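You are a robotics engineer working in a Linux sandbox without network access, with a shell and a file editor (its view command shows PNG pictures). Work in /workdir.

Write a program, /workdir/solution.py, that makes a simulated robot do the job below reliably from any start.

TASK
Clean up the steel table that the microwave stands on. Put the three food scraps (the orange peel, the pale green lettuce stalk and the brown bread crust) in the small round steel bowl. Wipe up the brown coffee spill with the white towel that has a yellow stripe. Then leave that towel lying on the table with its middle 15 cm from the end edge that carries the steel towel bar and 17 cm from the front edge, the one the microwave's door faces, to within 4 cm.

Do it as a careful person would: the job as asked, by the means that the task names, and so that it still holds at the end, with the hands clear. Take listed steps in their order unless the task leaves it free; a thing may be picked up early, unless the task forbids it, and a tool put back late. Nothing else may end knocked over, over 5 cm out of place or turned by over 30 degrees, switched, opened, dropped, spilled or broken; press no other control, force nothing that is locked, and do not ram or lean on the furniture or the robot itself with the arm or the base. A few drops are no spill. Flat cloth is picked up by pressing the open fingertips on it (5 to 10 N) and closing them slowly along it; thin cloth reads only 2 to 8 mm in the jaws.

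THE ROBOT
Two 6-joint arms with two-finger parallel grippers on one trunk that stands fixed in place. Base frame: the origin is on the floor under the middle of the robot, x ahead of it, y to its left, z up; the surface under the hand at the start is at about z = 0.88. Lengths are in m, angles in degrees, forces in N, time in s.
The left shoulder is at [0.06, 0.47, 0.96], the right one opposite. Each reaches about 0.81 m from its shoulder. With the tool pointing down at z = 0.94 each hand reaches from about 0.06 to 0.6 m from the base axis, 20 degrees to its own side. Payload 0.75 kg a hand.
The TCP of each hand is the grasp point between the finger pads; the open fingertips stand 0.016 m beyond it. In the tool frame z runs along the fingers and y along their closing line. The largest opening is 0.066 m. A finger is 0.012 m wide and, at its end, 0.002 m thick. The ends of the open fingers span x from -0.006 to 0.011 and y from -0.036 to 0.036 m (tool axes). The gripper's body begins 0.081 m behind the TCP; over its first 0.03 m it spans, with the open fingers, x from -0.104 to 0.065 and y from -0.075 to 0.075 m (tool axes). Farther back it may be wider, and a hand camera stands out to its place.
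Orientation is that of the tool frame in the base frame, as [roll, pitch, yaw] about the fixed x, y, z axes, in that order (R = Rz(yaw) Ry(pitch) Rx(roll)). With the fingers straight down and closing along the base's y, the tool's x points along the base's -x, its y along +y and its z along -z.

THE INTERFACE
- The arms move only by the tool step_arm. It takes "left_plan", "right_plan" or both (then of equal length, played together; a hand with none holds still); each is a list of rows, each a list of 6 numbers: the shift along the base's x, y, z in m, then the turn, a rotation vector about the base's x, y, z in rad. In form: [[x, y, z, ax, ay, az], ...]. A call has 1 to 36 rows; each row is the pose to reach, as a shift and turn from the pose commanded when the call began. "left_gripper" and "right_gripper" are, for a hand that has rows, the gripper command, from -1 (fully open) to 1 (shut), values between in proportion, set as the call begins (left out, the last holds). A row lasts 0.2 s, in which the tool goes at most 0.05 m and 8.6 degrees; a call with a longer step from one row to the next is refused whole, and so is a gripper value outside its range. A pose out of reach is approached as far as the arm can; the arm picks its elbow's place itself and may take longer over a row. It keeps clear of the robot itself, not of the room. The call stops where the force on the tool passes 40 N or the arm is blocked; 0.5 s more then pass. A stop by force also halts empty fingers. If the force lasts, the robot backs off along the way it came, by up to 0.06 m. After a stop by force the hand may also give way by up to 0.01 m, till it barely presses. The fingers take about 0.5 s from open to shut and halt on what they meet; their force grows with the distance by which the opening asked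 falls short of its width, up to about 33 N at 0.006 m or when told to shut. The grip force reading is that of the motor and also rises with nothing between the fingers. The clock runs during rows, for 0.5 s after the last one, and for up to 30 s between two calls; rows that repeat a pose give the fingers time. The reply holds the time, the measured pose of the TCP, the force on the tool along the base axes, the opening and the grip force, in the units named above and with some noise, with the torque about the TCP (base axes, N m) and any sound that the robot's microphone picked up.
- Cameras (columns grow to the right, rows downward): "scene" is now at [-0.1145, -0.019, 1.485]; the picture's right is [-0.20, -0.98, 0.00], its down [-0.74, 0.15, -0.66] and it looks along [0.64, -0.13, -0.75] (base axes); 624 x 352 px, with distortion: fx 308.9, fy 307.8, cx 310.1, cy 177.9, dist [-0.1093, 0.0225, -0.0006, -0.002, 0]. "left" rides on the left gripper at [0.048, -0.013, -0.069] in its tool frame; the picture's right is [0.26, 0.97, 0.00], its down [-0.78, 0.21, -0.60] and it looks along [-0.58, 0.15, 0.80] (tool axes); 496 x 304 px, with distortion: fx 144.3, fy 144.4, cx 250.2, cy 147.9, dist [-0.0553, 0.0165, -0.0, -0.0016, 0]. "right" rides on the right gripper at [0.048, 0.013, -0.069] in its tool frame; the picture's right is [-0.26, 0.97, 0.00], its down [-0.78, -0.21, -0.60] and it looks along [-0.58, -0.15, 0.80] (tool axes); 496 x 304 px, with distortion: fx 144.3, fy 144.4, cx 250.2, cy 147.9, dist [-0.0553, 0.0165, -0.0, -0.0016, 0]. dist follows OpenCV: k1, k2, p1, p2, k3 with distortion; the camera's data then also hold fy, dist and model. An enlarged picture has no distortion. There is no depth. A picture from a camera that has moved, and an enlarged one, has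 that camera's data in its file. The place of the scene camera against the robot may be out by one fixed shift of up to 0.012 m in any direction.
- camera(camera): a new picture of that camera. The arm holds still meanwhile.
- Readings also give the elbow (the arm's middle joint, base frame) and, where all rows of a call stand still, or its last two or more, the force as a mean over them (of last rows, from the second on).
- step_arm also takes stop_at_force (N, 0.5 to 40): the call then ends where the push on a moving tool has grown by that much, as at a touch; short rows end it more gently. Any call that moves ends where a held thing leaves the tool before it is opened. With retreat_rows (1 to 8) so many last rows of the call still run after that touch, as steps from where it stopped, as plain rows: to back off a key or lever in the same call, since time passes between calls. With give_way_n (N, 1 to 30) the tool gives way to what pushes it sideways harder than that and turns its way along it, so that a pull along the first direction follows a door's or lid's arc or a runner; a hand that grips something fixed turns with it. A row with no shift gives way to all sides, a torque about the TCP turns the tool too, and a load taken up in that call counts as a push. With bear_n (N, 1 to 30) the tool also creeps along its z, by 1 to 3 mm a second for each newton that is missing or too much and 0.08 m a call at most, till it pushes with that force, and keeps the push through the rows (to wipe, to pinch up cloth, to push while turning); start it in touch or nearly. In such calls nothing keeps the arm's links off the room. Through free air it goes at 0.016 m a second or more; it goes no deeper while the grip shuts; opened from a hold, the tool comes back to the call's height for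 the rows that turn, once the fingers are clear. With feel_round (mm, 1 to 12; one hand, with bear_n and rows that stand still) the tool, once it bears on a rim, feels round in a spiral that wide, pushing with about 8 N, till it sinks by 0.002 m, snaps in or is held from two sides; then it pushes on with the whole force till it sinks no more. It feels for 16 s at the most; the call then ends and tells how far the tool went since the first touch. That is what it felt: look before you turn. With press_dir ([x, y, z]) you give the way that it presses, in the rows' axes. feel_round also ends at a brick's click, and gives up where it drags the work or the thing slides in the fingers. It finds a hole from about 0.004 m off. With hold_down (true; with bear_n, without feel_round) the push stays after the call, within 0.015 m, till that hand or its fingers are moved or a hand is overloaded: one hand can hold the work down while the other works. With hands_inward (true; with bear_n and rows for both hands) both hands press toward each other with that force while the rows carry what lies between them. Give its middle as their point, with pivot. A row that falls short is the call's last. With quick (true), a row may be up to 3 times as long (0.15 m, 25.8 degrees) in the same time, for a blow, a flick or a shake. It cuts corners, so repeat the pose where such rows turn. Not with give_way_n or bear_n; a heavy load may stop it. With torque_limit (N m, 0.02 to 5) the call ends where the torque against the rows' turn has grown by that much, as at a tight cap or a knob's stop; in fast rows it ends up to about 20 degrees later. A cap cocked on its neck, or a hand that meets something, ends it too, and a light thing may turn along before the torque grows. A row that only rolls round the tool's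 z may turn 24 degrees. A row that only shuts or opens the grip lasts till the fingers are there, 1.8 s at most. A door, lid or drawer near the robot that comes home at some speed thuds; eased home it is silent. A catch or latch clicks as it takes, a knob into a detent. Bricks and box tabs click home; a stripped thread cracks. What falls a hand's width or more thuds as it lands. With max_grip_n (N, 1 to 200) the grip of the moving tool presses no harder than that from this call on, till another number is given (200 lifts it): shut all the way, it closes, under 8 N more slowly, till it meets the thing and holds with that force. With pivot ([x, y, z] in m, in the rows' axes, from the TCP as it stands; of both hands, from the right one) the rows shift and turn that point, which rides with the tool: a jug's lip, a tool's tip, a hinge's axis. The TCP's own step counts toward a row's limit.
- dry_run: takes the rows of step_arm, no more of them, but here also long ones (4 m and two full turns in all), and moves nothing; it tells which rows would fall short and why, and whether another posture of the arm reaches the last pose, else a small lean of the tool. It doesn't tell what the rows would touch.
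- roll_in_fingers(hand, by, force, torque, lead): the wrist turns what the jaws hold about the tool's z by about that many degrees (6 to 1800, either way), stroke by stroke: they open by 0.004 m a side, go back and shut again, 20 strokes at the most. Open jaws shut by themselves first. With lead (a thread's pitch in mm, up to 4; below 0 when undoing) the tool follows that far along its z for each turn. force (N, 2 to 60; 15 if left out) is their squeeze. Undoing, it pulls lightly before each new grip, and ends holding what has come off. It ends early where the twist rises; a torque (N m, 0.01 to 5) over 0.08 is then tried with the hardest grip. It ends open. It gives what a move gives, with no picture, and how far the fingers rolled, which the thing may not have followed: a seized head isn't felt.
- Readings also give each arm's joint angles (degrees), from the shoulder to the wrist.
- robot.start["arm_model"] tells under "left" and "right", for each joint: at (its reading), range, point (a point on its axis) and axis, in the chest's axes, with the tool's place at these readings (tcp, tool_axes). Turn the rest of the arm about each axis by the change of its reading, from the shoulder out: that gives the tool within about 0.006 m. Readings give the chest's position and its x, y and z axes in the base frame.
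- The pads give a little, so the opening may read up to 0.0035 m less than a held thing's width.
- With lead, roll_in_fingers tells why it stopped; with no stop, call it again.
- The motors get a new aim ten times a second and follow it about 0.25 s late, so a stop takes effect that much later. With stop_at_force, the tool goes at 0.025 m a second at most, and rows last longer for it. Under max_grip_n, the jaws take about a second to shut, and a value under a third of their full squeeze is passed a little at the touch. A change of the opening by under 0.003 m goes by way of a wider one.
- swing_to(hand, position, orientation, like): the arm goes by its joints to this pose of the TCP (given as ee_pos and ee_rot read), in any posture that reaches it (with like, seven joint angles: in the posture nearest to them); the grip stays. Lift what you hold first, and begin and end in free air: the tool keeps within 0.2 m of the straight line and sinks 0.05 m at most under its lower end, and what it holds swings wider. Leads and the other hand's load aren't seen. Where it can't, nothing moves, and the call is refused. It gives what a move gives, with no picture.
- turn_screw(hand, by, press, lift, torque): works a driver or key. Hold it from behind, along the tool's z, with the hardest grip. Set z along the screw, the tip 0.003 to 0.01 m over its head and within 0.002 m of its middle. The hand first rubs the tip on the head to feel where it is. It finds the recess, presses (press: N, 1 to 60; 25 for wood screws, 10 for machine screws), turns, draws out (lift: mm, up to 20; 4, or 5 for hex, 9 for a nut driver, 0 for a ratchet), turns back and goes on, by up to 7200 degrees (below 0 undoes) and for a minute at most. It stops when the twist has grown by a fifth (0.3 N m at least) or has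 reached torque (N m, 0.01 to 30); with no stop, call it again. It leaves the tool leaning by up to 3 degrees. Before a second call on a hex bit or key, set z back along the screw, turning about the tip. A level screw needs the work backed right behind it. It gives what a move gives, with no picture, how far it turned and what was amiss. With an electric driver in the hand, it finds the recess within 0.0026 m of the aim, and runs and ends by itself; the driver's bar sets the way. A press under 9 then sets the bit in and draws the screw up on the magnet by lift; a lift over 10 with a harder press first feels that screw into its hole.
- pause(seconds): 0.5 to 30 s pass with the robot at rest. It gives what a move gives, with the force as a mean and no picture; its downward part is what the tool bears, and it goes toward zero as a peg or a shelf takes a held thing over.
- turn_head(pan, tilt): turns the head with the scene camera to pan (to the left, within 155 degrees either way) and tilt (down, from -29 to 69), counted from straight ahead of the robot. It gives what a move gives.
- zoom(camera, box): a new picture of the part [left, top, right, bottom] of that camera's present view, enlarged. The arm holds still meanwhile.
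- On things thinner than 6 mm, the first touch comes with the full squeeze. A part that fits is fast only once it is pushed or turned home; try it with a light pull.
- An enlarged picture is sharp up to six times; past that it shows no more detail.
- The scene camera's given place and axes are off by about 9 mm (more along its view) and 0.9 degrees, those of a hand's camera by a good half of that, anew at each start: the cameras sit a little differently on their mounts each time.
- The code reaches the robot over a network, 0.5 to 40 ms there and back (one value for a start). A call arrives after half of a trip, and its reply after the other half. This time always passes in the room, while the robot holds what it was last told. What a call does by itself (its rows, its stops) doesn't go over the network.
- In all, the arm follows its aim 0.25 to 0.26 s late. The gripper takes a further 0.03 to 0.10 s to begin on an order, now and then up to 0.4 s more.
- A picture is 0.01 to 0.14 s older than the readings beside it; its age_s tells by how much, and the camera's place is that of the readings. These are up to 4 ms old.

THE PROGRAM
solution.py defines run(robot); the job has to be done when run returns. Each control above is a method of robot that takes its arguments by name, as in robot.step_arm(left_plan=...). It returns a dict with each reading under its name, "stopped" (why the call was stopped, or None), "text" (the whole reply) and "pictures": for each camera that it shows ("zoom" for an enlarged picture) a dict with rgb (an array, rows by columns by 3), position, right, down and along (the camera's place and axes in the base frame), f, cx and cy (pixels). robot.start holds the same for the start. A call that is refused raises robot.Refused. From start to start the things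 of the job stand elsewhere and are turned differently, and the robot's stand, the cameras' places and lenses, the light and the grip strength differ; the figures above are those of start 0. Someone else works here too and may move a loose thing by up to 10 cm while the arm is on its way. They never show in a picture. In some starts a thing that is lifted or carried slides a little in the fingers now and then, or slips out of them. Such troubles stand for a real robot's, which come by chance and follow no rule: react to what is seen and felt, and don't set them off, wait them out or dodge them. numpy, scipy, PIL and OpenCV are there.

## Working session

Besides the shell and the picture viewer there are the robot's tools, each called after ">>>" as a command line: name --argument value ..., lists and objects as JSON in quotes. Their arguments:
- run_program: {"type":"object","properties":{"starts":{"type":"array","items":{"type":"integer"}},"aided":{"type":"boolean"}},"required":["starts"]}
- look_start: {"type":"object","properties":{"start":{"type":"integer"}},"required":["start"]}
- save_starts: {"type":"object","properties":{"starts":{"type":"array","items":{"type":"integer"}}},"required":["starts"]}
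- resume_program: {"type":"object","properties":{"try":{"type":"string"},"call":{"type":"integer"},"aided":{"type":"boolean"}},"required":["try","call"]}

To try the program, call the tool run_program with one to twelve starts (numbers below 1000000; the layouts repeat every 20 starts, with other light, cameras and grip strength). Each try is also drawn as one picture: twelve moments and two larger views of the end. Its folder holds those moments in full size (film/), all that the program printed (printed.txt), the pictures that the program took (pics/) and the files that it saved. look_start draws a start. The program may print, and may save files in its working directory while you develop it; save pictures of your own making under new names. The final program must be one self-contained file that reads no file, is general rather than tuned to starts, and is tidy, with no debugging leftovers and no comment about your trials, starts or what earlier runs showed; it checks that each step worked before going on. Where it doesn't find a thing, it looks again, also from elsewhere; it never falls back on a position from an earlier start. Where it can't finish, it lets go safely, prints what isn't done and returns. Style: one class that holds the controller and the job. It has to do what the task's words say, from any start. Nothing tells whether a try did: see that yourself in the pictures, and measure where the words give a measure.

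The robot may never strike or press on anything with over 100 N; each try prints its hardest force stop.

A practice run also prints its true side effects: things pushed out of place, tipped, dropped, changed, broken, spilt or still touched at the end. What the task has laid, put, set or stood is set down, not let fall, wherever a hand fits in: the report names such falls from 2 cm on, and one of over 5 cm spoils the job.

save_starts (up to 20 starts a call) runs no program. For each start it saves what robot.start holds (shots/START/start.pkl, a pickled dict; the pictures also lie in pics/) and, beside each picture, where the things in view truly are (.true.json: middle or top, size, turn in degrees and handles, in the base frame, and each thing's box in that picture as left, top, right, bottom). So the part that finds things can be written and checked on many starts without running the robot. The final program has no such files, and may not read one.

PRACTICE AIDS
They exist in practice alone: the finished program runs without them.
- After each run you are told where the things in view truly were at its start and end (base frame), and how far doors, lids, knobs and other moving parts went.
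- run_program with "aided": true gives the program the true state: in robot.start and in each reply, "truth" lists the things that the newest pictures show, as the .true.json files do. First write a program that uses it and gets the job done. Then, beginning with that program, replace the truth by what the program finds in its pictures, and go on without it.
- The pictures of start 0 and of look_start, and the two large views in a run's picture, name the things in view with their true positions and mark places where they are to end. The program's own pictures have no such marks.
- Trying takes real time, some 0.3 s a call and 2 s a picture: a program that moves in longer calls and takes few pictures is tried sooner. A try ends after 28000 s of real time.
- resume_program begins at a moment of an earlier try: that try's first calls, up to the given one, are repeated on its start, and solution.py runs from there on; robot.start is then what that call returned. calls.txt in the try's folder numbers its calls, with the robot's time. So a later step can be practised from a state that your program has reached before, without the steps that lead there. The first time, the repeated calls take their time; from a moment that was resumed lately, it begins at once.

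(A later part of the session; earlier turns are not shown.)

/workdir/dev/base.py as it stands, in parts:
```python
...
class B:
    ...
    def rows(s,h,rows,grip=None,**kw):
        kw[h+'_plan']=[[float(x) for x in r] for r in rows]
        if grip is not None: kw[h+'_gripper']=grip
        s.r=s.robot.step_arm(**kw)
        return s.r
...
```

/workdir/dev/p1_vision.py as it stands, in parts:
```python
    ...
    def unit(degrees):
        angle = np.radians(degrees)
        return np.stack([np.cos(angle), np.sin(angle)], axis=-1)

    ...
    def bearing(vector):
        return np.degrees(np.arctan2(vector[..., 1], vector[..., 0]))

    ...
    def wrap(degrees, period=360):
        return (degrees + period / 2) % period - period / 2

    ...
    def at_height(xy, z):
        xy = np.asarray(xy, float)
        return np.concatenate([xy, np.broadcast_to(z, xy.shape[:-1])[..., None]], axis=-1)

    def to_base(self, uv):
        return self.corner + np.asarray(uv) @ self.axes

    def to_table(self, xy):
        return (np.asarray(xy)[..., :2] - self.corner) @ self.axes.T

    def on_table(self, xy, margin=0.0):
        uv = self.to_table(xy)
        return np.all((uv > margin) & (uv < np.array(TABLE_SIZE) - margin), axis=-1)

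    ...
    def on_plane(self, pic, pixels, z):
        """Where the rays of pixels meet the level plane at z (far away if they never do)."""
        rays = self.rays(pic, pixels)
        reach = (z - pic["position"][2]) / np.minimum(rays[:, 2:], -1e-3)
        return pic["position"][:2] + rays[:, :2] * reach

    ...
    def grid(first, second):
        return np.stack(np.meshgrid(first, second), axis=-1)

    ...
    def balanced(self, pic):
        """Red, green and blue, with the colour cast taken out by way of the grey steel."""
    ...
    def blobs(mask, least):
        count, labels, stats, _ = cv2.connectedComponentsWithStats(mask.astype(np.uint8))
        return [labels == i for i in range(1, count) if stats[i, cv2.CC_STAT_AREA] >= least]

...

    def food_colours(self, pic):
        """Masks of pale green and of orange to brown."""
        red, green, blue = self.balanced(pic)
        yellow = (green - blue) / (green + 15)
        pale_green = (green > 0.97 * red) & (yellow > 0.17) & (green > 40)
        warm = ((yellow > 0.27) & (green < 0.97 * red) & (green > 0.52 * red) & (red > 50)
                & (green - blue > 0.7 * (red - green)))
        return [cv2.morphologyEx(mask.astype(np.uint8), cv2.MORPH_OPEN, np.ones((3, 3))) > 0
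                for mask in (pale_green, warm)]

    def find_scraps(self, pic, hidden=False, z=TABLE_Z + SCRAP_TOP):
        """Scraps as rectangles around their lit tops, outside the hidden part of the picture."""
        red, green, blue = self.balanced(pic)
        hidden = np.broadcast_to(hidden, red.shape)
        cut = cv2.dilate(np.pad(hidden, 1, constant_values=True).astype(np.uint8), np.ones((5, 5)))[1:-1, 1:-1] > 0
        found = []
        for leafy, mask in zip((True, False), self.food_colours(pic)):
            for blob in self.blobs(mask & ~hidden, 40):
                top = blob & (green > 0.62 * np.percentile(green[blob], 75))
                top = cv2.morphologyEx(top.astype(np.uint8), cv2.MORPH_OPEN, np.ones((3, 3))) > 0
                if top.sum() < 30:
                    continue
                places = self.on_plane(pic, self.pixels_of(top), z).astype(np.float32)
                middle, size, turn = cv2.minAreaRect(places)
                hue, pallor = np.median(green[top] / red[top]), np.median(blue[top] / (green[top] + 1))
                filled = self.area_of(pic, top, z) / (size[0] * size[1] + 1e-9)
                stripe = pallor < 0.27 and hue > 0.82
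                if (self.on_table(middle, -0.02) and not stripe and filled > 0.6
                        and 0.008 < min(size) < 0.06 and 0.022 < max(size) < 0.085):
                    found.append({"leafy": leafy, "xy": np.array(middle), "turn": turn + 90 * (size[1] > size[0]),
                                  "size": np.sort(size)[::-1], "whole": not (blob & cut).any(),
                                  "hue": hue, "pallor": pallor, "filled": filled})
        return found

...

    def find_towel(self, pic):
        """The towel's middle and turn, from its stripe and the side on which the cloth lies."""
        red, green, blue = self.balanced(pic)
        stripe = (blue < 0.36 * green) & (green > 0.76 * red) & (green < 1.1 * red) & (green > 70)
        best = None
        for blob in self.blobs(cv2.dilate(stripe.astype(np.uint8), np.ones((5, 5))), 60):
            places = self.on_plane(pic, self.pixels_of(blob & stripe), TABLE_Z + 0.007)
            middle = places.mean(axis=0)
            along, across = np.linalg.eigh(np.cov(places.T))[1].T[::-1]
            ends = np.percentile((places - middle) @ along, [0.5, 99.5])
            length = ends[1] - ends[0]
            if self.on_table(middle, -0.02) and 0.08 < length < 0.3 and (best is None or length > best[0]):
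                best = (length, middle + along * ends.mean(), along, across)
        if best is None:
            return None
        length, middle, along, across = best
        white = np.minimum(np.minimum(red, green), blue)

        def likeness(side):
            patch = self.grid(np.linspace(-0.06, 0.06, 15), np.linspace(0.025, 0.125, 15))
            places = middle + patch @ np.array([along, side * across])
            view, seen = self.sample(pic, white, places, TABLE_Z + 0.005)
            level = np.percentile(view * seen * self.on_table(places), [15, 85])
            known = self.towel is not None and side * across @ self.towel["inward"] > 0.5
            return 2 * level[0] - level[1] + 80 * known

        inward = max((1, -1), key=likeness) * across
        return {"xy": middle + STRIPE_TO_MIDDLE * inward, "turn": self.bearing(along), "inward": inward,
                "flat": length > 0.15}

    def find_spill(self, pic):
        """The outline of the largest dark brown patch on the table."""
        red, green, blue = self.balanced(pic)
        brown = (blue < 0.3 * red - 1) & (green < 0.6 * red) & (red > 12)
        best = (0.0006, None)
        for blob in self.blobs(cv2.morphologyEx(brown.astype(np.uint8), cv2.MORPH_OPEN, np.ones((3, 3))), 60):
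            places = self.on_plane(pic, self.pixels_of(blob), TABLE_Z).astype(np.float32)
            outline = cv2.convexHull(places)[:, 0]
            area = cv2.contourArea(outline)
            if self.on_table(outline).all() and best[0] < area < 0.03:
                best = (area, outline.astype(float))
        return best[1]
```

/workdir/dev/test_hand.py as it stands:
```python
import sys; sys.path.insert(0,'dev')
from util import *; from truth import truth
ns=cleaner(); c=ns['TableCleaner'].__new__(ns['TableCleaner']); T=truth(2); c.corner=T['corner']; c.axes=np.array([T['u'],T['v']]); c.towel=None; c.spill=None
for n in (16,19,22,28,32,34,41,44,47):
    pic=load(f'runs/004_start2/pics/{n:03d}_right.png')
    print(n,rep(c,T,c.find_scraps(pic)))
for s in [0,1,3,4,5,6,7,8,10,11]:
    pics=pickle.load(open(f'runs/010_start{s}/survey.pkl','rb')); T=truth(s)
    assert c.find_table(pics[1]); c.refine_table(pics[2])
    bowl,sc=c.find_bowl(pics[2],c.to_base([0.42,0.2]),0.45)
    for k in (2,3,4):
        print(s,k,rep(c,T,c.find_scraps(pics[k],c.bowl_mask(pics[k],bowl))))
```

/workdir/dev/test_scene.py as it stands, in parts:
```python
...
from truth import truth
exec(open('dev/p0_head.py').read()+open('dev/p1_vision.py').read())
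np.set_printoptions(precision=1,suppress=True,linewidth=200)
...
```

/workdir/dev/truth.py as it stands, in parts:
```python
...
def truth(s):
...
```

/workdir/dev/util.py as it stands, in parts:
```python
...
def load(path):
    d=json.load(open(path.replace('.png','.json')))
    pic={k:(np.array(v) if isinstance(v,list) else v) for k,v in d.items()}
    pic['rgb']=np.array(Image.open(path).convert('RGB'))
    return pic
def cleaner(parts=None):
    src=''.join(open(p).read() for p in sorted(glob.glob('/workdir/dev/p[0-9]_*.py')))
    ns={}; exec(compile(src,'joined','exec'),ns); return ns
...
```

```bash
cd /workdir; cat > dev/p0_head.py <<'E'
"""Clean the microwave's table: scraps into the bowl, wipe up the spill, lay the towel down."""
import itertools

import cv2
import numpy as np
from scipy.spatial.transform import Rotation

# Places on the table are (u, v): u from the end edge with the towel bar, v from the front edge.
# A hand's pose is (x, y, z, heading, lean): the fingers lean toward the heading, in degrees,
# and close across it.
TABLE_Z = 0.88
TABLE_SIZE = (0.84, 0.76)
TOWEL_GOAL = np.array([0.15, 0.17])
TOWEL_SIZE = np.array([0.18, 0.152])
STRIPE_TO_MIDDLE = 0.069
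BOWL_RADIUS, BOWL_HEIGHT = 0.069, 0.051
SCRAP_COUNT, SCRAP_HEIGHT = 3, 0.016
DISPLAY_Z = 1.11
# Body, handle and dial of the microwave: corners (u, v, z) of boxes, from its display.
MICROWAVE = np.array([[[-0.052, 0.0, 0.0], [0.44, 0.4, 1.18]],
                      [[0.074, -0.046, 0.94], [0.094, 0.0, 1.125]],
                      [[-0.022, -0.02, 1.015], [0.022, 0.0, 1.06]]])

HANDS = ("left", "right")
UPPER_ARM, FOREARM, WRIST_TO_TCP = 0.306, 0.3, 0.2
FULL_OPENING = 0.066
UP = np.array([0.0, 0.0, 1.0, 0.0, 0.0])
CARRY_Z, PARK_Z, PARK_RADIUS = 0.972, 1.17, 0.25
# Balls (x, y, z, radius) in tool axes that fill one shut finger and the gripper's body.
FINGER = np.array([[-0.004, 0.002, 0.014, 0.002], [0.009, 0.002, 0.014, 0.002],
                   [-0.003, 0.004, 0.0, 0.004], [0.007, 0.004, 0.0, 0.004],
                   [0.002, 0.008, -0.018, 0.008], [0.002, 0.011, -0.038, 0.011],
                   [0.002, 0.015, -0.06, 0.015]])
BODY = np.array([[x, y, -0.098, 0.019] for x in (-0.017, 0.017) for y in (-0.058, -0.02, 0.02, 0.058)]
                + [[0.054, 0.0, -0.078, 0.014], [-0.087, 0.0, -0.115, 0.03], [-0.05, 0.0, -0.13, 0.03],
                   [0.0, 0.0, -0.145, 0.04], [0.0, 0.0, -0.2, 0.04]])
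CAMERA_BALL = 8


class Trouble(Exception):
    """A step did not work."""


class TableCleaner:
    """Sees, plans, moves and does the job."""

    def __init__(self, robot):
        self.robot = robot
        self.readings = robot.start
        chest = np.array(robot.start["chest position"])
        self.shoulder = {hand: chest + robot.start["arm_model"][hand]["point"][1] for hand in HANDS}
        self.opening = dict.fromkeys(HANDS, FULL_OPENING)
        self.load = dict.fromkeys(HANDS)
        self.parked = dict.fromkeys(HANDS, False)
        self.corner = self.axes = self.microwave = self.view = None
        self.bowl = self.towel = self.spill = None
        self.scraps, self.failed_grasps = [], []
        self.scene_shift, self.aligned = np.zeros(2), False
        self.delivered = 0

E
cat > dev/p2_plan.py <<'E'

    # ------------------------------------------------------------------ the arm among the things

    def tool_axes(self, poses):
        """The tool's x, y and z axes as rows."""
        ahead, lean = self.unit(poses[..., 3]), np.radians(poses[..., 4:])
        return np.stack([np.concatenate([-ahead * np.cos(lean), -np.sin(lean)], axis=-1),
                         self.at_height(self.unit(poses[..., 3] + 90), 0.0),
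                         np.concatenate([ahead * np.sin(lean), -np.cos(lean)], axis=-1)], axis=-2)

    def azimuth(self, hand, places):
        return self.bearing(places[..., :2] - self.shoulder[hand][:2])

    def unwound(self, hand, poses):
        """The poses with their headings within half a turn of the arm's own direction."""
        poses, azimuth = np.array(poses, float), self.azimuth(hand, poses)
        poses[..., 3] = azimuth + self.wrap(poses[..., 3] - azimuth)
        return poses

    def spare_reach(self, hand, poses):
        """How much farther the arm could stretch; below zero where a joint would pass its range."""
        fingers = self.tool_axes(poses)[..., 2, :]
        wrist = poses[..., :3] - WRIST_TO_TCP * fingers - self.shoulder[hand]
        span = np.linalg.norm(wrist, axis=-1)
        bend = (UPPER_ARM ** 2 + span ** 2 - FOREARM ** 2) / (2 * UPPER_ARM * span)
        rise = np.arcsin(wrist[..., 2] / span) + np.arccos(np.clip(bend, -1, 1))
        elbow = UPPER_ARM * self.at_height(self.unit(self.bearing(wrist)) * np.cos(rise)[..., None], np.sin(rise))
        pitch = np.degrees(np.arccos(np.clip(np.sum((wrist - elbow) * fingers, axis=-1) / FOREARM, -1, 1)))
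        twist = self.wrap(poses[..., 3] - self.bearing(wrist))
        within = ((np.degrees(rise) > 10) & (pitch > 15) & (pitch < 121) & (abs(twist) < 125)
                  & (np.hypot(wrist[..., 0], wrist[..., 1]) > 0.17))
        return np.where(within, UPPER_ARM + FOREARM - 0.004 - span, -1.0)

    def balls(self, poses, shape):
        """Middles and radii of balls that ride with the tool."""
        return poses[..., None, :3] + shape[:, :3] @ self.tool_axes(poses), shape[:, 3]

    @staticmethod
    def finger_shape(opening):
        finger = FINGER + [0, opening / 2, 0, 0]
        return np.vstack([finger, finger * [1, -1, 1, 1]])

    @staticmethod
    def body_shape(hand):
        body = BODY.copy()
        body[CAMERA_BALL, 1] = -0.015 if hand == "left" else 0.015
        return body

    @staticmethod
    def box_gap(points, radii, low, high):
        beyond = np.maximum(low - points, points - high)
        gap = np.linalg.norm(np.maximum(beyond, 0), axis=-1) + np.minimum(beyond.max(axis=-1), 0)
        return (gap - radii).min(axis=-1)

    def slab_gap(self, points, radii, thing, height):
        """The gap to a flat rectangular thing on the table."""
        local = (points[..., :2] - thing["xy"]) @ self.unit(thing["turn"] + np.array([0, 90])).T
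        half = thing["size"] / 2
        return self.box_gap(self.at_height(local, points[..., 2]), radii,
                            np.r_[-half, 0], np.r_[half, TABLE_Z + height])

    def bowl_gap(self, points, radii):
        """The gap to the bowl's wall, which curves up from a flat bottom."""
        curve = BOWL_HEIGHT - 0.003
        out = np.maximum(np.linalg.norm(points[..., :2] - self.bowl["xy"], axis=-1) - (BOWL_RADIUS - curve), 0)
        over = points[..., 2] - TABLE_Z - BOWL_HEIGHT
        return (np.where(over < 0, abs(np.hypot(out, over) - curve), np.hypot(out - curve, over)) - radii).min(axis=-1)

    def furniture_gap(self, points, radii):
        """The gap to the microwave and to whatever stands beyond the table's far end."""
        local = self.at_height(self.to_table(points), points[..., 2])
        beyond = np.array([[[TABLE_SIZE[0] + 0.05, 0.1, 0], [2, 1, 1.12]]])
        boxes = np.vstack([MICROWAVE + np.r_[self.microwave, 0], beyond])
        return np.min([self.box_gap(local, radii, *box) for box in boxes], axis=0)

    def gaps(self, hand, poses, opening, target=None):
        """The hand's gaps to the furniture, the table top, the bowl and the low things but the target."""
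        body = self.body_shape(hand)
        points, radii = self.balls(poses, np.vstack([body, self.finger_shape(opening)]))
        low = [self.slab_gap(points, radii, scrap, SCRAP_HEIGHT) for scrap in self.scraps if scrap is not target]
        if self.towel is not None and self.towel is not target:
            low.append(self.slab_gap(points, radii, self.towel, 0.008))
        free = np.ones(poses.shape[:-1])
        return {"furniture": self.furniture_gap(points, radii),
                "table": (points[..., :len(body), 2] - body[:, 3]).min(axis=-1) - TABLE_Z,
                "bowl": free if self.bowl is None else self.bowl_gap(points, radii),
                "low": np.min(low + [free], axis=0)}

    @staticmethod
    def shortfall(value, wanted, scale):
        return (np.maximum(wanted - value, 0) / scale) ** 2

    def risk(self, hand, poses, opening, target=None, bowl_room=0.02):
        """A cost that grows as room and reach run out, and is infinite where they have."""
        gaps, spare = self.gaps(hand, poses, opening, target), self.spare_reach(hand, poses)
        cost = (self.shortfall(gaps["furniture"], 0.03, 0.007) + self.shortfall(gaps["table"], 0.02, 0.008)
                + self.shortfall(gaps["bowl"], bowl_room, 0.005) + self.shortfall(gaps["low"], 0.01, 0.004)
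                + self.shortfall(spare, 0.025, 0.012))
        possible = (spare > 0) & (gaps["furniture"] > 0) & (gaps["table"] > 0.002) & (gaps["bowl"] > 0)
        return np.where(possible, cost, np.inf)

    # ------------------------------------------------------------------ planning

    @staticmethod
    def combinations(*choices):
        return [values.ravel() for values in np.meshgrid(*choices, indexing="ij")]

    def touching(self, xy, heading, lean):
        """Poses with the fingertips on the table on both sides of xy."""
        sin, cos = np.sin(np.radians(lean)), np.cos(np.radians(lean))
        return np.column_stack([xy - 0.011 * sin[:, None] * self.unit(heading),
                                TABLE_Z + 0.016 * cos + 0.011 * sin, heading, lean])

    def backed_off(self, poses, rise):
        """The poses raised, and drawn back as far as the fingers lean."""
        poses = poses + rise * UP
        poses[..., :2] -= rise * np.sin(np.radians(poses[..., 4:])) * self.unit(poses[..., 3])
        return poses

    def change(self, hand, poses, earlier):
        """A cost for giving up an earlier plan."""
        if earlier is None:
            return 0.0
        return (self.wrap(poses[:, 3] - earlier[3]) / 15) ** 2 + ((poses[:, 4] - earlier[4]) / 10) ** 2

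    def plan_grasp(self, hand, scrap, earlier=None):
        """The best (cost, pose, opening) to take a scrap."""
        side, skew, lean, short = self.combinations([0, 90, 180, 270], np.arange(-35, 36, 5),
                                                    np.arange(0, 49, 4), [-0.008, 0, 0.005, 0.01, 0.015])
        heading = scrap["turn"] + side + skew
        length = np.where(side % 180 == 0, *scrap["size"])
        poses = self.touching(scrap["xy"] - short[:, None] * self.unit(scrap["turn"] + side), heading, lean)
        cost = ((skew / 14) ** 2 + (lean / 35) ** 2 + (short / length * 6) ** 2 + self.change(hand, poses, earlier)
                + (self.wrap(heading - self.azimuth(hand, poses)) / 90) ** 2)
        for failed_hand, pose in self.failed_grasps:
            if failed_hand == hand and np.linalg.norm(pose[:2] - scrap["xy"]) < 0.04:
                cost += 3 * np.exp(-(self.wrap(heading - pose[3]) / 20) ** 2)
        usable = (self.spare_reach(hand, poses) > 0) & (short < 0.3 * length)
        poses, cost = poses[usable], cost[usable]
        best = (np.inf, None, None)
        for opening in (FULL_OPENING, 0.058, 0.05, 0.043) if len(poses) else ():
            slack = self.slab_gap(*self.balls(poses, self.finger_shape(opening)), scrap, SCRAP_HEIGHT)
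            stages = np.array([poses, poses + 0.025 * UP, self.backed_off(poses + 0.025 * UP, 0.04)])
            total = (cost + self.shortfall(slack, 0.014, 0.003) + np.where(slack > 0.004, 0, np.inf)
                     + self.risk(hand, stages, opening, scrap).max(axis=0))
            if total.min() < best[0]:
                best = (total.min(), self.unwound(hand, poses[total.argmin()]), opening)
        return best

    def load_shape(self, scrap, pose):
        """Balls in tool axes for a scrap gripped at this pose: its middle, then its corners."""
        corners = np.array([[0, 0], [1, 1], [1, -1], [-1, 1], [-1, -1]]) * (scrap["size"] - SCRAP_HEIGHT) / 2
        points = self.at_height(scrap["xy"] + corners @ self.unit(scrap["turn"] + np.array([0, 90])),
                                TABLE_Z + SCRAP_HEIGHT / 2)
        return np.column_stack([(points - pose[:3]) @ self.tool_axes(pose).T, np.full(5, SCRAP_HEIGHT / 2)])

    def plan_drop(self, hand, load, earlier=None):
        """The best (cost, pose) to let go of a load low in the bowl, beside what lies there."""
        bowl = self.bowl["xy"]
        outward = self.unit(self.azimuth(hand, bowl) + np.array([0, 90]))
        twist, lean, far, aside = self.combinations(np.arange(-60, 61, 15), [0, 10, 20, 28, 35, 40, 44, 48, 52],
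                                                    np.arange(-0.03, 0.011, 0.01), [-0.014, 0, 0.014])
        poses = np.column_stack([np.zeros((len(lean), 3)), self.azimuth(hand, bowl) + twist, lean])
        poses[:, :2] = bowl + np.column_stack([far, aside]) @ outward - self.balls(poses, load)[0][:, 0, :2]
        heights = np.arange(CARRY_Z, TABLE_Z + 0.02, -0.006)
        poses = poses + heights[:, None, None] * UP
        wanted = (0.014, -0.014, 0)[min(self.delivered, 2)]
        cost = ((far / 0.014) ** 2 + ((aside - wanted) / 0.014) ** 2 + (twist / 60) ** 2 + (lean / 40) ** 2
                + self.change(hand, poses[0], earlier))
        usable = self.spare_reach(hand, poses[0]) > 0
        if not usable.any():
            return np.inf, None
        poses, cost = poses[:, usable], cost[usable]
        points, radii = self.balls(poses, load)
        risk = self.risk(hand, poses, 2 * abs(load[:, 1]).max() + SCRAP_HEIGHT + 0.01, bowl_room=0.011)
        risk[self.bowl_gap(points, radii) < 0.002] = np.inf
        fall = points[..., 0, 2] - SCRAP_HEIGHT / 2 - TABLE_Z - 0.004
        total = cost + np.maximum.accumulate(risk) + np.where(fall < 0.045, (fall / 0.007) ** 2, np.inf)
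        return total.min(), self.unwound(hand, poses[np.unravel_index(total.argmin(), total.shape)])

    def plan_relay(self, giver, taker):
        """The best (cost, pose) to set a scrap down on the table where the other hand can take it."""
        spots = self.to_base(self.grid(np.arange(0.06, 0.8, 0.025), np.arange(0.055, 0.3, 0.025)).reshape(-1, 2))
        headings, leans = np.arange(0, 360, 15), np.arange(0, 49, 8)
        index, heading, lean = self.combinations(np.arange(len(spots)), headings, leans)
        poses = self.touching(spots[index], heading, lean)
        costs = {}
        for hand in (giver, taker):
            cost = np.full(len(poses), np.inf)
            usable = self.spare_reach(hand, poses) > 0
            cost[usable] = self.risk(hand, poses[usable], FULL_OPENING, bowl_room=0.03) + (lean[usable] / 35) ** 2
            costs[hand] = cost.reshape(len(spots), len(headings), len(leans))
        taking = costs[taker].min(axis=2, keepdims=True)
        total = costs[giver] + np.minimum(taking, np.roll(taking, len(headings) // 2, axis=1))
        room = self.shortfall(self.to_table(spots)[:, 1], 0.1, 0.04)
        for thing, height in [(scrap, SCRAP_HEIGHT) for scrap in self.scraps] + [(self.towel, 0.008)]:
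            if thing is not None:
                gap = self.slab_gap(self.at_height(spots, TABLE_Z)[:, None], 0.035, thing, height)
                room += self.shortfall(gap, 0.02, 0.005)
        total += room[:, None, None]
        return total.min(), self.unwound(giver, poses[total.argmin()])

    def plan_route(self, hand, start, goal, target=None):
        """Waypoints to the goal: straight, or round a corner where that leaves more room."""
        share, back, rise, lean = self.combinations([0.5, 0.1, 0.9], [0, 0.03, 0.07, 0.13], [0, 0.03, 0.08], [0, 1, 2])
        corners = start + share[:, None] * (goal - start) + rise[:, None] * UP
        corners[:, :2] -= back[:, None] * self.axes[1]
        corners[:, 4] = np.choose(lean, [corners[:, 4], start[4], goal[4]])
        steps = np.linspace(0, 1, 16)[:, None, None]
        ways = np.concatenate([start + steps * (corners - start), corners + steps * (goal - corners)])
        gaps, spare = self.gaps(hand, ways, self.opening[hand], target), self.spare_reach(hand, ways)
        wanted = {"furniture": 0.04, "table": 0.02, "bowl": 0.02, "low": 0.02}
        cost = back / 0.05 + rise / 0.03 + 0.2 * (lean > 0) + 0.1 * (share != 0.5)
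        cost += sum(self.shortfall(gaps[name], wanted[name], 0.004).mean(axis=0) for name in wanted)
        cost += 50 * (spare < -0.003).mean(axis=0)
        for name in ("furniture", "bowl"):
            cost[gaps[name].min(axis=0) < np.minimum(0.004, gaps[name][[0, -1]].min(axis=0) - 0.004)] = np.inf
        if self.load[hand] is not None:
            cost += 20 * (~self.on_table(ways, 0.04)).mean(axis=0)
        if np.isinf(cost.min()):
            raise Trouble("there is no free way for the hand")
        return [corners[cost.argmin()], goal]
E
cat > dev/test_plan.py <<'E'
import sys,time; sys.path.insert(0,'dev')
from util import *; from truth import truth
ns=cleaner(); UP=ns['UP']
np.set_printoptions(precision=3,suppress=True,linewidth=200)
class R: pass
def world(s):
    r=R(); r.start=pickle.load(open(f'shots/{s%20}/start.pkl','rb')); c=ns['TableCleaner'](r); T=truth(s)
    c.corner=T['corner']; c.axes=np.array([T['u'],T['v']]); c.microwave=np.array([0.372,0.346])
    c.bowl={'xy':np.array(T['soup bowl']['centre'][:2])}
    c.towel={'xy':np.array(T['yellow-striped bar towel']['centre'][:2]),'turn':c.bearing(T['v']),'size':ns['TOWEL_SIZE']}
    c.scraps=[{'name':n,'xy':np.array(T[n]['centre'][:2]),'turn':T[n]['yaw'],'size':np.array(T[n]['size'][:2])} for n in ['orange peel','lettuce stalk','bread crust']]
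    return c,T
if __name__=='__main__':
  for s in range(20):
    c,T=world(s); t=time.time(); print('start',s)
    for sc in c.scraps:
        line=f"   {sc['name'][:3]}"
        for h in ('left','right'):
            cost,p,w=c.plan_grasp(h,sc)
            if p is None: line+=f' | {h[0]} --'; continue
            g=c.gaps(h,np.array([p,p+0.025*UP]),w,sc)
            dc,dp=c.plan_drop(h,c.load_shape(sc,p))
            line+=f" | {h[0]} {cost:.1f} rel{p[3]-c.azimuth(h,p):.0f} sk{c.wrap(p[3]-sc['turn'],90):.0f} L{p[4]:.0f} w{w*1e3:.0f} f{g['furniture'].min()*1e3:.0f} b{g['bowl'].min()*1e3:.0f} l{g['low'].min()*1e3:.0f} drop {dc:.1f}"+(f" L{dp[4]:.0f} z{dp[2]:.3f}" if np.isfinite(dc) else '')
        print(line)
    rc,rp=c.plan_relay('right','left'); print('   relay',round(rc,1),rp,c.to_table(rp),'t',round(time.time()-t,1))
E
python3 dev/test_plan.py
```

```text
Traceback (most recent call last):
  File "/workdir/dev/test_plan.py", line 3, in <module>
    ns=cleaner(); UP=ns['UP']
  File "/workdir/dev/util.py", line 10, in cleaner
    ns={}; exec(compile(src,'joined','exec'),ns); return ns
           ~~~~^^^^^^^^^^^^^^^^^^^^^^^^^^^^^^^^^
  File "joined", line 44, in <module>
  File "joined", line 269, in TableCleaner
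NameError: name 'SCRAP_TOP' is not defined
```

```bash
cd /workdir; python3 - <<'E'
s=open('dev/p1_vision.py').read()
a=s.index('    def food_colours'); b=s.index('    def find_towel')
new='''    def food_colours(self, pic):
        """Masks of pale green and of orange to brown."""
        red, green, blue = self.balanced(pic)
        yellow = (green - blue) / (green + 15)
        pale_green = (green > 0.97 * red) & (yellow > 0.17) & (green > 40)
        warm = ((yellow > 0.27) & (green <= 0.97 * red) & (green > 0.52 * red) & (red > 50)
                & (green - blue > 0.7 * (red - green)))
        return pale_green, warm

    def find_scraps(self, pic, hidden=False, z=TABLE_Z):
        """Scraps as rectangles around their lit tops, outside the hidden part of the picture."""
        red, green, blue = self.balanced(pic)
        hidden = np.broadcast_to(hidden, red.shape)
        cut = cv2.dilate(np.pad(hidden, 1, constant_values=True).astype(np.uint8), np.ones((5, 5)))[1:-1, 1:-1] > 0
        pale_green, warm = self.food_colours(pic)
        found = []
        for mask, shade in itertools.product((pale_green | warm, pale_green, warm), (0.62, 0.3, 0.8)):
            for blob in self.blobs(self.opened(mask & ~hidden), 40):
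                top = self.opened(blob & (green > shade * np.percentile(green[blob], 75)))
                if top.sum() < 30:
                    continue
                outline = self.outline_on_plane(pic, top, z + SCRAP_HEIGHT - 0.003)
                middle, size, turn = cv2.minAreaRect(outline)
                stripe = np.median(blue[top] / (green[top] + 1)) < 0.27 and np.median(green[top] / red[top]) > 0.85
                if (self.on_table(middle, -0.02) and not stripe and 0.01 < min(size) < 0.055
                        and 0.024 < max(size) < 0.075 and cv2.contourArea(outline) > 0.68 * size[0] * size[1]
                        and all(np.linalg.norm(other["xy"] - middle) > 0.022 for other in found)):
                    found.append({"xy": np.array(middle), "turn": turn + 90 * (size[1] > size[0]),
                                  "size": np.sort(size)[::-1] + 0.002, "whole": not (blob & cut).any(),
                                  "green": pale_green[top].mean() > 0.5})
        return found

'''
s=s[:a]+new+s[b:]
s=s.replace('''    @staticmethod
    def pixels_of(mask):
        return np.argwhere(mask)[:, ::-1].astype(float)
''','''    @staticmethod
    def opened(mask):
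        return cv2.morphologyEx(mask.astype(np.uint8), cv2.MORPH_OPEN, np.ones((3, 3))) > 0

    @staticmethod
    def pixels_of(mask):
        return np.argwhere(mask)[:, ::-1].astype(float)

    def outline_on_plane(self, pic, mask, z):
        outlines = cv2.findContours(mask.astype(np.uint8), cv2.RETR_EXTERNAL, cv2.CHAIN_APPROX_NONE)[0]
        return self.on_plane(pic, max(outlines, key=len)[:, 0], z).astype(np.float32)
''')
s=s.replace("self.blobs(cv2.morphologyEx(brown.astype(np.uint8), cv2.MORPH_OPEN, np.ones((3, 3))), 60)","self.blobs(self.opened(brown), 60)")
s=s.replace('''"inward": inward,
                "flat": length > 0.15}''','''"inward": inward,
                "size": TOWEL_SIZE, "flat": length > 0.15}''')
open('dev/p1_vision.py','w').write(s)
E
python3 dev/test_hand.py | sed 's/ h0.00 p0.00 f0.00//g' | head -22; python3 dev/test_plan.py
```

```text
16 let e(6,-8) a-2 s56x22 | bre e(3,-1) a3 s38x36
19 let e(6,-11) a-1 s55x22 | bre e(4,-1) a-1 s37x36
22 let e(5,-14) a-1 s53x21 | bre e(-4,-1) a-9 s35x23
28 ora e(3,-1) a-1 s45x32 | bre e(-4,-6) a-2 s39x36 | let e(-6,-13) a-1 s54x23
32 ora e(2,-1) a-2 s44x30 | bre e(-9,-5) a-1 s38x35 | let e(-12,-17) a-1 s53x22
34 bre e(-13,-5) a-3 s39x34 | let e(-17,-21) a-0 s51x21 | ora e(1,-1) a-2 s43x30
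41 let e(-2,-4) a-0 s39x23
44 let e(5,3) a-3 s55x22
47 let e(4,1) a-0 s52x22
0 2 let e(-16,17) a0 s60x25 | bre e(-15,14) a2 s36x33 | ora e(-18,12) a0 s48x35
0 3 let e(-16,17) a1 s61x24 | bre e(-14,14) a1 s37x37 | ora e(-18,12) a1 s48x34
0 4 let e(-16,22) a-9 s62x20 cut | bre e(-14,14) a1 s38x37
1 2 bre e(-21,-15) a-0 s40x39 | let e(-22,-12) a-0 s61x26 | ora e(-22,-12) a-0 s51x35 | FALSE e(62,-197) a0 s35x14
1 3 bre e(-22,-15) a-0 s40x40 | let e(-23,-12) a-0 s61x26 | ora e(-23,-12) a-1 s50x35
1 4 bre e(-21,-15) a-0 s40x39 | ora e(-22,-12) a-1 s50x35
3 2 bre e(-4,3) a1 s41x39 | let e(-5,4) a-1 s61x27 | ora e(-5,3) a-0 s49x33
3 3 bre e(-5,3) a0 s42x39 | let e(-5,4) a1 s61x26 | ora e(-5,3) a-0 s49x32
3 4 bre e(-3,7) a11 s43x34 cut
4 2 bre e(-0,-2) a1 s40x38 | let e(-1,-6) a1 s57x23 | ora e(-1,2) a-2 s51x34
4 3 bre e(-1,-2) a0 s41x39 | ora e(-2,2) a-2 s50x34
4 4 bre e(-1,-2) a-0 s40x38 | let e(-0,-5) a-0 s58x24
5 2 bre e(-37,-4) a-2 s40x37 | let e(-40,1) a-2 s58x25 | ora e(-31,-2) a-1 s49x34
start 0
   ora | l 4.5 rel-9 sk0 L24 w66 f257 b168 l47 drop 7.9 L48 z0.912 | r 0.2 rel-16 sk0 L16 w66 f251 b184 l61 drop inf
   let | l -- | r 0.8 rel-29 sk0 L28 w66 f52 b216 l29 drop inf
   bre | l -- | r 1.0 rel11 sk0 L32 w66 f108 b182 l35 drop inf
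   relay 3.3 [  0.514  -0.091   0.899 -30.     24.   ] [0.259 0.101] t 1.1
start 1
   ora | l 2.8 rel-40 sk10 L48 w66 f118 b44 l63 drop 3.0 L35 z0.912 | r 0.0 rel11 sk0 L0 w66 f149 b82 l63 drop 4.7 L28 z0.912
   let | l -- | r 0.2 rel44 sk0 L0 w66 f192 b166 l23 drop 4.2 L28 z0.912
   bre | l 28.0 rel29 sk-20 L48 w58 f59 b2 l42 drop 2.7 L20 z0.918 | r 1.1 rel-47 sk0 L28 w66 f36 b19 l67 drop 3.1 L28 z0.912
   relay 0.0 [ 0.333 -0.     0.896  0.     0.   ] [0.51  0.105] t 4.1
start 2
   ora | l 9.4 rel13 sk-0 L48 w66 f194 b76 l71 drop 2.0 L0 z0.918 | r 0.0 rel-10 sk-0 L0 w66 f133 b141 l54 drop 3.1 L10 z0.906
   let | l -- | r 0.5 rel4 sk-0 L24 w66 f34 b100 l47 drop 1.5 L10 z0.912
   bre | l -- | r 0.3 rel-30 sk0 L8 w66 f30 b172 l37 drop 2.9 L10 z0.906
   relay 0.6 [  0.383  -0.025   0.896 135.      0.   ] [0.485 0.155] t 4.1
start 3
   ora | l 1.6 rel15 sk-0 L44 w66 f303 b43 l53 drop 8.5 L52 z0.912 | r 0.9 rel-85 sk0 L0 w66 f197 b29 l50 drop 4.7 L28 z0.912
   let | l -- | r 0.1 rel-27 sk-0 L0 w66 f60 b64 l35 drop 4.6 L28 z0.912
   bre | l -- | r 2.8 rel-47 sk0 L48 w66 f26 b45 l42 drop 2.8 L28 z0.912
   relay 38.7 [  0.43   -0.182   0.896 120.      0.   ] [0.235 0.055] t 2.2
start 4
   ora | l 2.2 rel-26 sk5 L48 w66 f166 b176 l68 drop 2.9 L35 z0.912 | r 0.2 rel37 sk0 L0 w66 f186 b240 l79 drop inf
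   let | l 0.9 rel-83 sk0 L0 w66 f97 b47 l99 drop 2.2 L0 z0.906 | r 0.5 rel-9 sk0 L24 w66 f121 b67 l95 drop inf
   bre | l 1.4 rel2 sk-0 L40 w66 f51 b131 l46 drop 2.3 L20 z0.912 | r 0.5 rel-1 sk0 L20 w66 f28 b198 l80 drop inf
   relay 0.1 [  0.383  -0.025   0.896 120.      0.   ] [0.435 0.105] t 3.6
start 5
   ora | l 1.9 rel64 sk-10 L32 w66 f278 b225 l33 drop 6.3 L48 z0.912 | r 0.3 rel-31 sk0 L16 w66 f254 b187 l42 drop inf
   let | l -- | r 0.2 rel-21 sk0 L12 w66 f44 b214 l60 drop inf
   bre | l -- | r 7.5 rel16 sk-20 L48 w66 f28 b111 l20 drop inf
   relay 1.6 [  0.484  -0.061   0.898 105.     16.   ] [0.258 0.108] t 1.2
start 6
   ora | l 0.5 rel55 sk0 L8 w66 f191 b138 l112 drop 2.1 L0 z0.906 | r 0.7 rel-78 sk0 L0 w66 f173 b133 l94 drop 9.1 L48 z0.912
   let | l 7.7 rel62 sk-25 L48 w66 f116 b113 l29 drop 3.0 L35 z0.912 | r 0.1 rel-17 sk0 L4 w66 f30 b113 l89 drop 11.5 L52 z0.918
   bre | l 8.0 rel67 sk-20 L48 w66 f33 b39 l23 drop 2.7 L20 z0.918 | r 2.7 rel-7 sk-0 L48 w66 f29 b62 l18 drop 6.4 L44 z0.906
   relay 0.0 [ 0.333 -0.     0.896  0.     0.   ] [0.41  0.105] t 3.9
start 7
   ora | l 9.0 rel21 sk5 L48 w66 f180 b14 l25 drop 2.8 L28 z0.912 | r 0.9 rel20 sk-0 L32 w66 f97 b63 l27 drop 28.8 L52 z0.930
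   let | l -- | r 0.1 rel-10 sk0 L8 w58 f119 b122 l13 drop 25.6 L52 z0.924
   bre | l -- | r 0.4 rel-43 sk0 L8 w66 f49 b148 l25 drop 33.0 L52 z0.930
   relay 1.3 [  0.466  -0.044   0.898 105.     16.   ] [0.258 0.083] t 1.4
start 8
   ora | l -- | r 0.1 rel-21 sk0 L0 w66 f56 b91 l44 drop 2.5 L0 z0.906
   let | l -- | r 8.9 rel-43 sk-0 L36 w43 f257 b118 l1 drop 1.9 L28 z0.912
   bre | l 5.2 rel10 sk-10 L40 w66 f24 b14 l88 drop 2.3 L20 z0.912 | r 1.2 rel15 sk0 L36 w66 f33 b51 l39 drop 2.0 L10 z0.912
   relay 0.7 [ 0.306  0.121  0.899 60.    24.   ] [0.631 0.078] t 3.5
start 9
   ora | l -- | r 0.1 rel-31 sk0 L0 w66 f155 b148 l26 drop 3.1 L10 z0.906
   let | l -- | r 0.3 rel-48 sk0 L0 w66 f106 b139 l15 drop 2.9 L10 z0.906
   bre | l -- | r 0.8 rel43 sk0 L20 w66 f28 b122 l46 drop 2.8 L10 z0.912
   relay 0.2 [ 0.308 -0.025  0.896 15.     0.   ] [0.485 0.08 ] t 3.1
start 10
   ora | l 4.8 rel25 sk-0 L28 w66 f221 b199 l19 drop 4.6 L40 z0.912 | r 0.4 rel20 sk5 L12 w66 f191 b188 l9 drop inf
   let | l 3.7 rel68 sk-20 L32 w66 f290 b244 l13 drop 3.9 L40 z0.912 | r 0.3 rel-20 sk-0 L8 w50 f258 b184 l11 drop inf
   bre | l -- | r 3.5 rel-1 sk-5 L44 w66 f24 b252 l53 drop inf
   relay 3.0 [ 0.519  0.005  0.899 90.    40.   ] [0.33  0.085] t 1.7
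start 11
   ora | l 0.4 rel-60 sk0 L0 w66 f221 b46 l61 drop 2.5 L0 z0.906 | r --
   let | l 0.5 rel-62 sk0 L0 w66 f51 b94 l24 drop 2.2 L0 z0.906 | r --
   bre | l 9.4 rel-19 sk5 L48 w66 f21 b10 l68 drop 3.5 L20 z0.912 | r --
   relay 203.9 [ 0.281  0.242  0.899 75.    48.   ] [0.052 0.053] t 3.0
start 12
   ora | l 7.5 rel-30 sk-0 L48 w66 f194 b91 l14 drop 2.3 L20 z0.912 | r 0.4 rel-54 sk0 L0 w66 f192 b148 l34 drop 5.0 L28 z0.912
   let | l 16.4 rel5 sk-35 L48 w66 f183 b73 l4 drop 3.7 L20 z0.924 | r 0.5 rel-61 sk0 L0 w66 f147 b128 l24 drop 5.0 L28 z0.912
   bre | l -- | r 1.4 rel10 sk0 L40 w66 f33 b91 l43 drop 3.1 L28 z0.912
   relay 0.2 [ 0.358 -0.     0.896  0.     0.   ] [0.46 0.08] t 3.5
start 13
   ora | l 1.6 rel-16 sk-0 L44 w66 f194 b118 l60 drop 2.3 L28 z0.912 | r 0.3 rel50 sk0 L0 w66 f204 b159 l75 drop 6.2 L40 z0.912
   let | l 2.2 rel21 sk-5 L48 w66 f117 b39 l18 drop 2.4 L35 z0.912 | r 0.6 rel-71 sk0 L0 w66 f54 b90 l35 drop 9.6 L40 z0.918
   bre | l 1.3 rel-1 sk0 L20 w66 f90 b15 l44 drop 2.5 L10 z0.912 | r 0.2 rel-14 sk0 L8 w66 f58 b43 l15 drop 5.8 L40 z0.912
   relay 0.1 [ 0.382  0.024  0.897 45.     8.   ] [0.484 0.104] t 4.8
start 14
   ora | l 1.5 rel-34 sk0 L40 w66 f161 b146 l17 drop 2.2 L20 z0.912 | r 0.1 rel26 sk0 L0 w66 f192 b174 l26 drop 6.6 L44 z0.912
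   let | l 3.2 rel32 sk-10 L48 w66 f157 b149 l12 drop 2.7 L35 z0.912 | r 0.5 rel-63 sk0 L0 w66 f99 b204 l31 drop 9.8 L44 z0.918
   bre | l 2.1 rel82 sk-5 L20 w66 f29 b34 l151 drop 2.3 L0 z0.912 | r 1.2 rel-11 sk0 L36 w66 f42 b33 l133 drop 4.2 L40 z0.906
   relay 0.0 [ 0.333 -0.     0.896  0.     0.   ] [0.41  0.105] t 4.4
start 15
   ora | l 4.6 rel-35 sk15 L40 w66 f240 b17 l56 drop 4.3 L44 z0.912 | r 0.1 rel32 sk0 L4 w66 f197 b69 l57 drop 7.9 L48 z0.912
   let | l -- | r 0.5 rel12 sk0 L20 w66 f47 b82 l73 drop 6.2 L48 z0.912
   bre | l -- | r 1.0 rel46 sk0 L28 w66 f31 b260 l122 drop 6.0 L44 z0.906
   relay 15.3 [  0.512  -0.09    0.899 -30.     48.   ] [0.308 0.097] t 1.5
start 16
   ora | l 5.5 rel46 sk-15 L48 w66 f115 b17 l46 drop 2.5 L20 z0.918 | r 0.2 rel-44 sk0 L0 w66 f30 b78 l47 drop 3.1 L10 z0.906
   let | l -- | r 0.1 rel35 sk0 L0 w66 f118 b152 l63 drop 2.8 L10 z0.906
   bre | l 0.3 rel8 sk0 L16 w66 f32 b30 l131 drop 2.3 L0 z0.912 | r 1.0 rel1 sk0 L32 w66 f33 b24 l94 drop 2.0 L10 z0.912
   relay 0.2 [  0.333  -0.05    0.896 105.      0.   ] [0.46  0.105] t 4.7
start 17
   ora | l 6.2 rel38 sk-20 L48 w66 f256 b145 l37 drop 9.7 L48 z0.912 | r 0.6 rel-33 sk0 L24 w66 f205 b145 l29 drop inf
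   let | l -- | r 0.1 rel-4 sk-0 L8 w66 f143 b162 l27 drop inf
   bre | l -- | r 10.6 rel3 sk-20 L48 w66 f17 b154 l57 drop inf
   relay 21.1 [ 0.554  0.004  0.899 90.    48.   ] [0.354 0.061] t 1.2
start 18
   ora | l 5.7 rel2 sk0 L44 w66 f192 b103 l9 drop 2.0 L10 z0.912 | r 5.6 rel-113 sk0 L0 w66 f189 b165 l9 drop 5.1 L28 z0.906
   let | l 3.1 rel9 sk-10 L48 w66 f131 b71 l9 drop 2.7 L35 z0.912 | r 0.9 rel-83 sk0 L0 w66 f111 b142 l11 drop 4.8 L28 z0.912
   bre | l 30.9 rel26 sk20 L48 w66 f8 b2 l179 drop 3.4 L35 z0.912 | r --
   relay 0.0 [ 0.333 -0.     0.896 45.     0.   ] [0.41  0.105] t 4.1
start 19
   ora | l 0.7 rel75 sk0 L0 w66 f126 b73 l38 drop 2.5 L0 z0.906 | r 0.5 rel-52 sk0 L16 w66 f161 b89 l39 drop 20.5 L52 z0.924
   let | l 0.1 rel-28 sk0 L4 w66 f94 b83 l25 drop 2.0 L0 z0.906 | r 0.2 rel37 sk0 L8 w66 f93 b90 l30 drop 21.1 L52 z0.924
   bre | l 0.2 rel-27 sk0 L4 w66 f30 b37 l24 drop 2.5 L0 z0.906 | r 1.4 rel-40 sk0 L36 w66 f76 b37 l23 drop 17.9 L52 z0.924
   relay 0.2 [ 0.333 -0.075  0.896 90.     0.   ] [0.335 0.105] t 4.9
```

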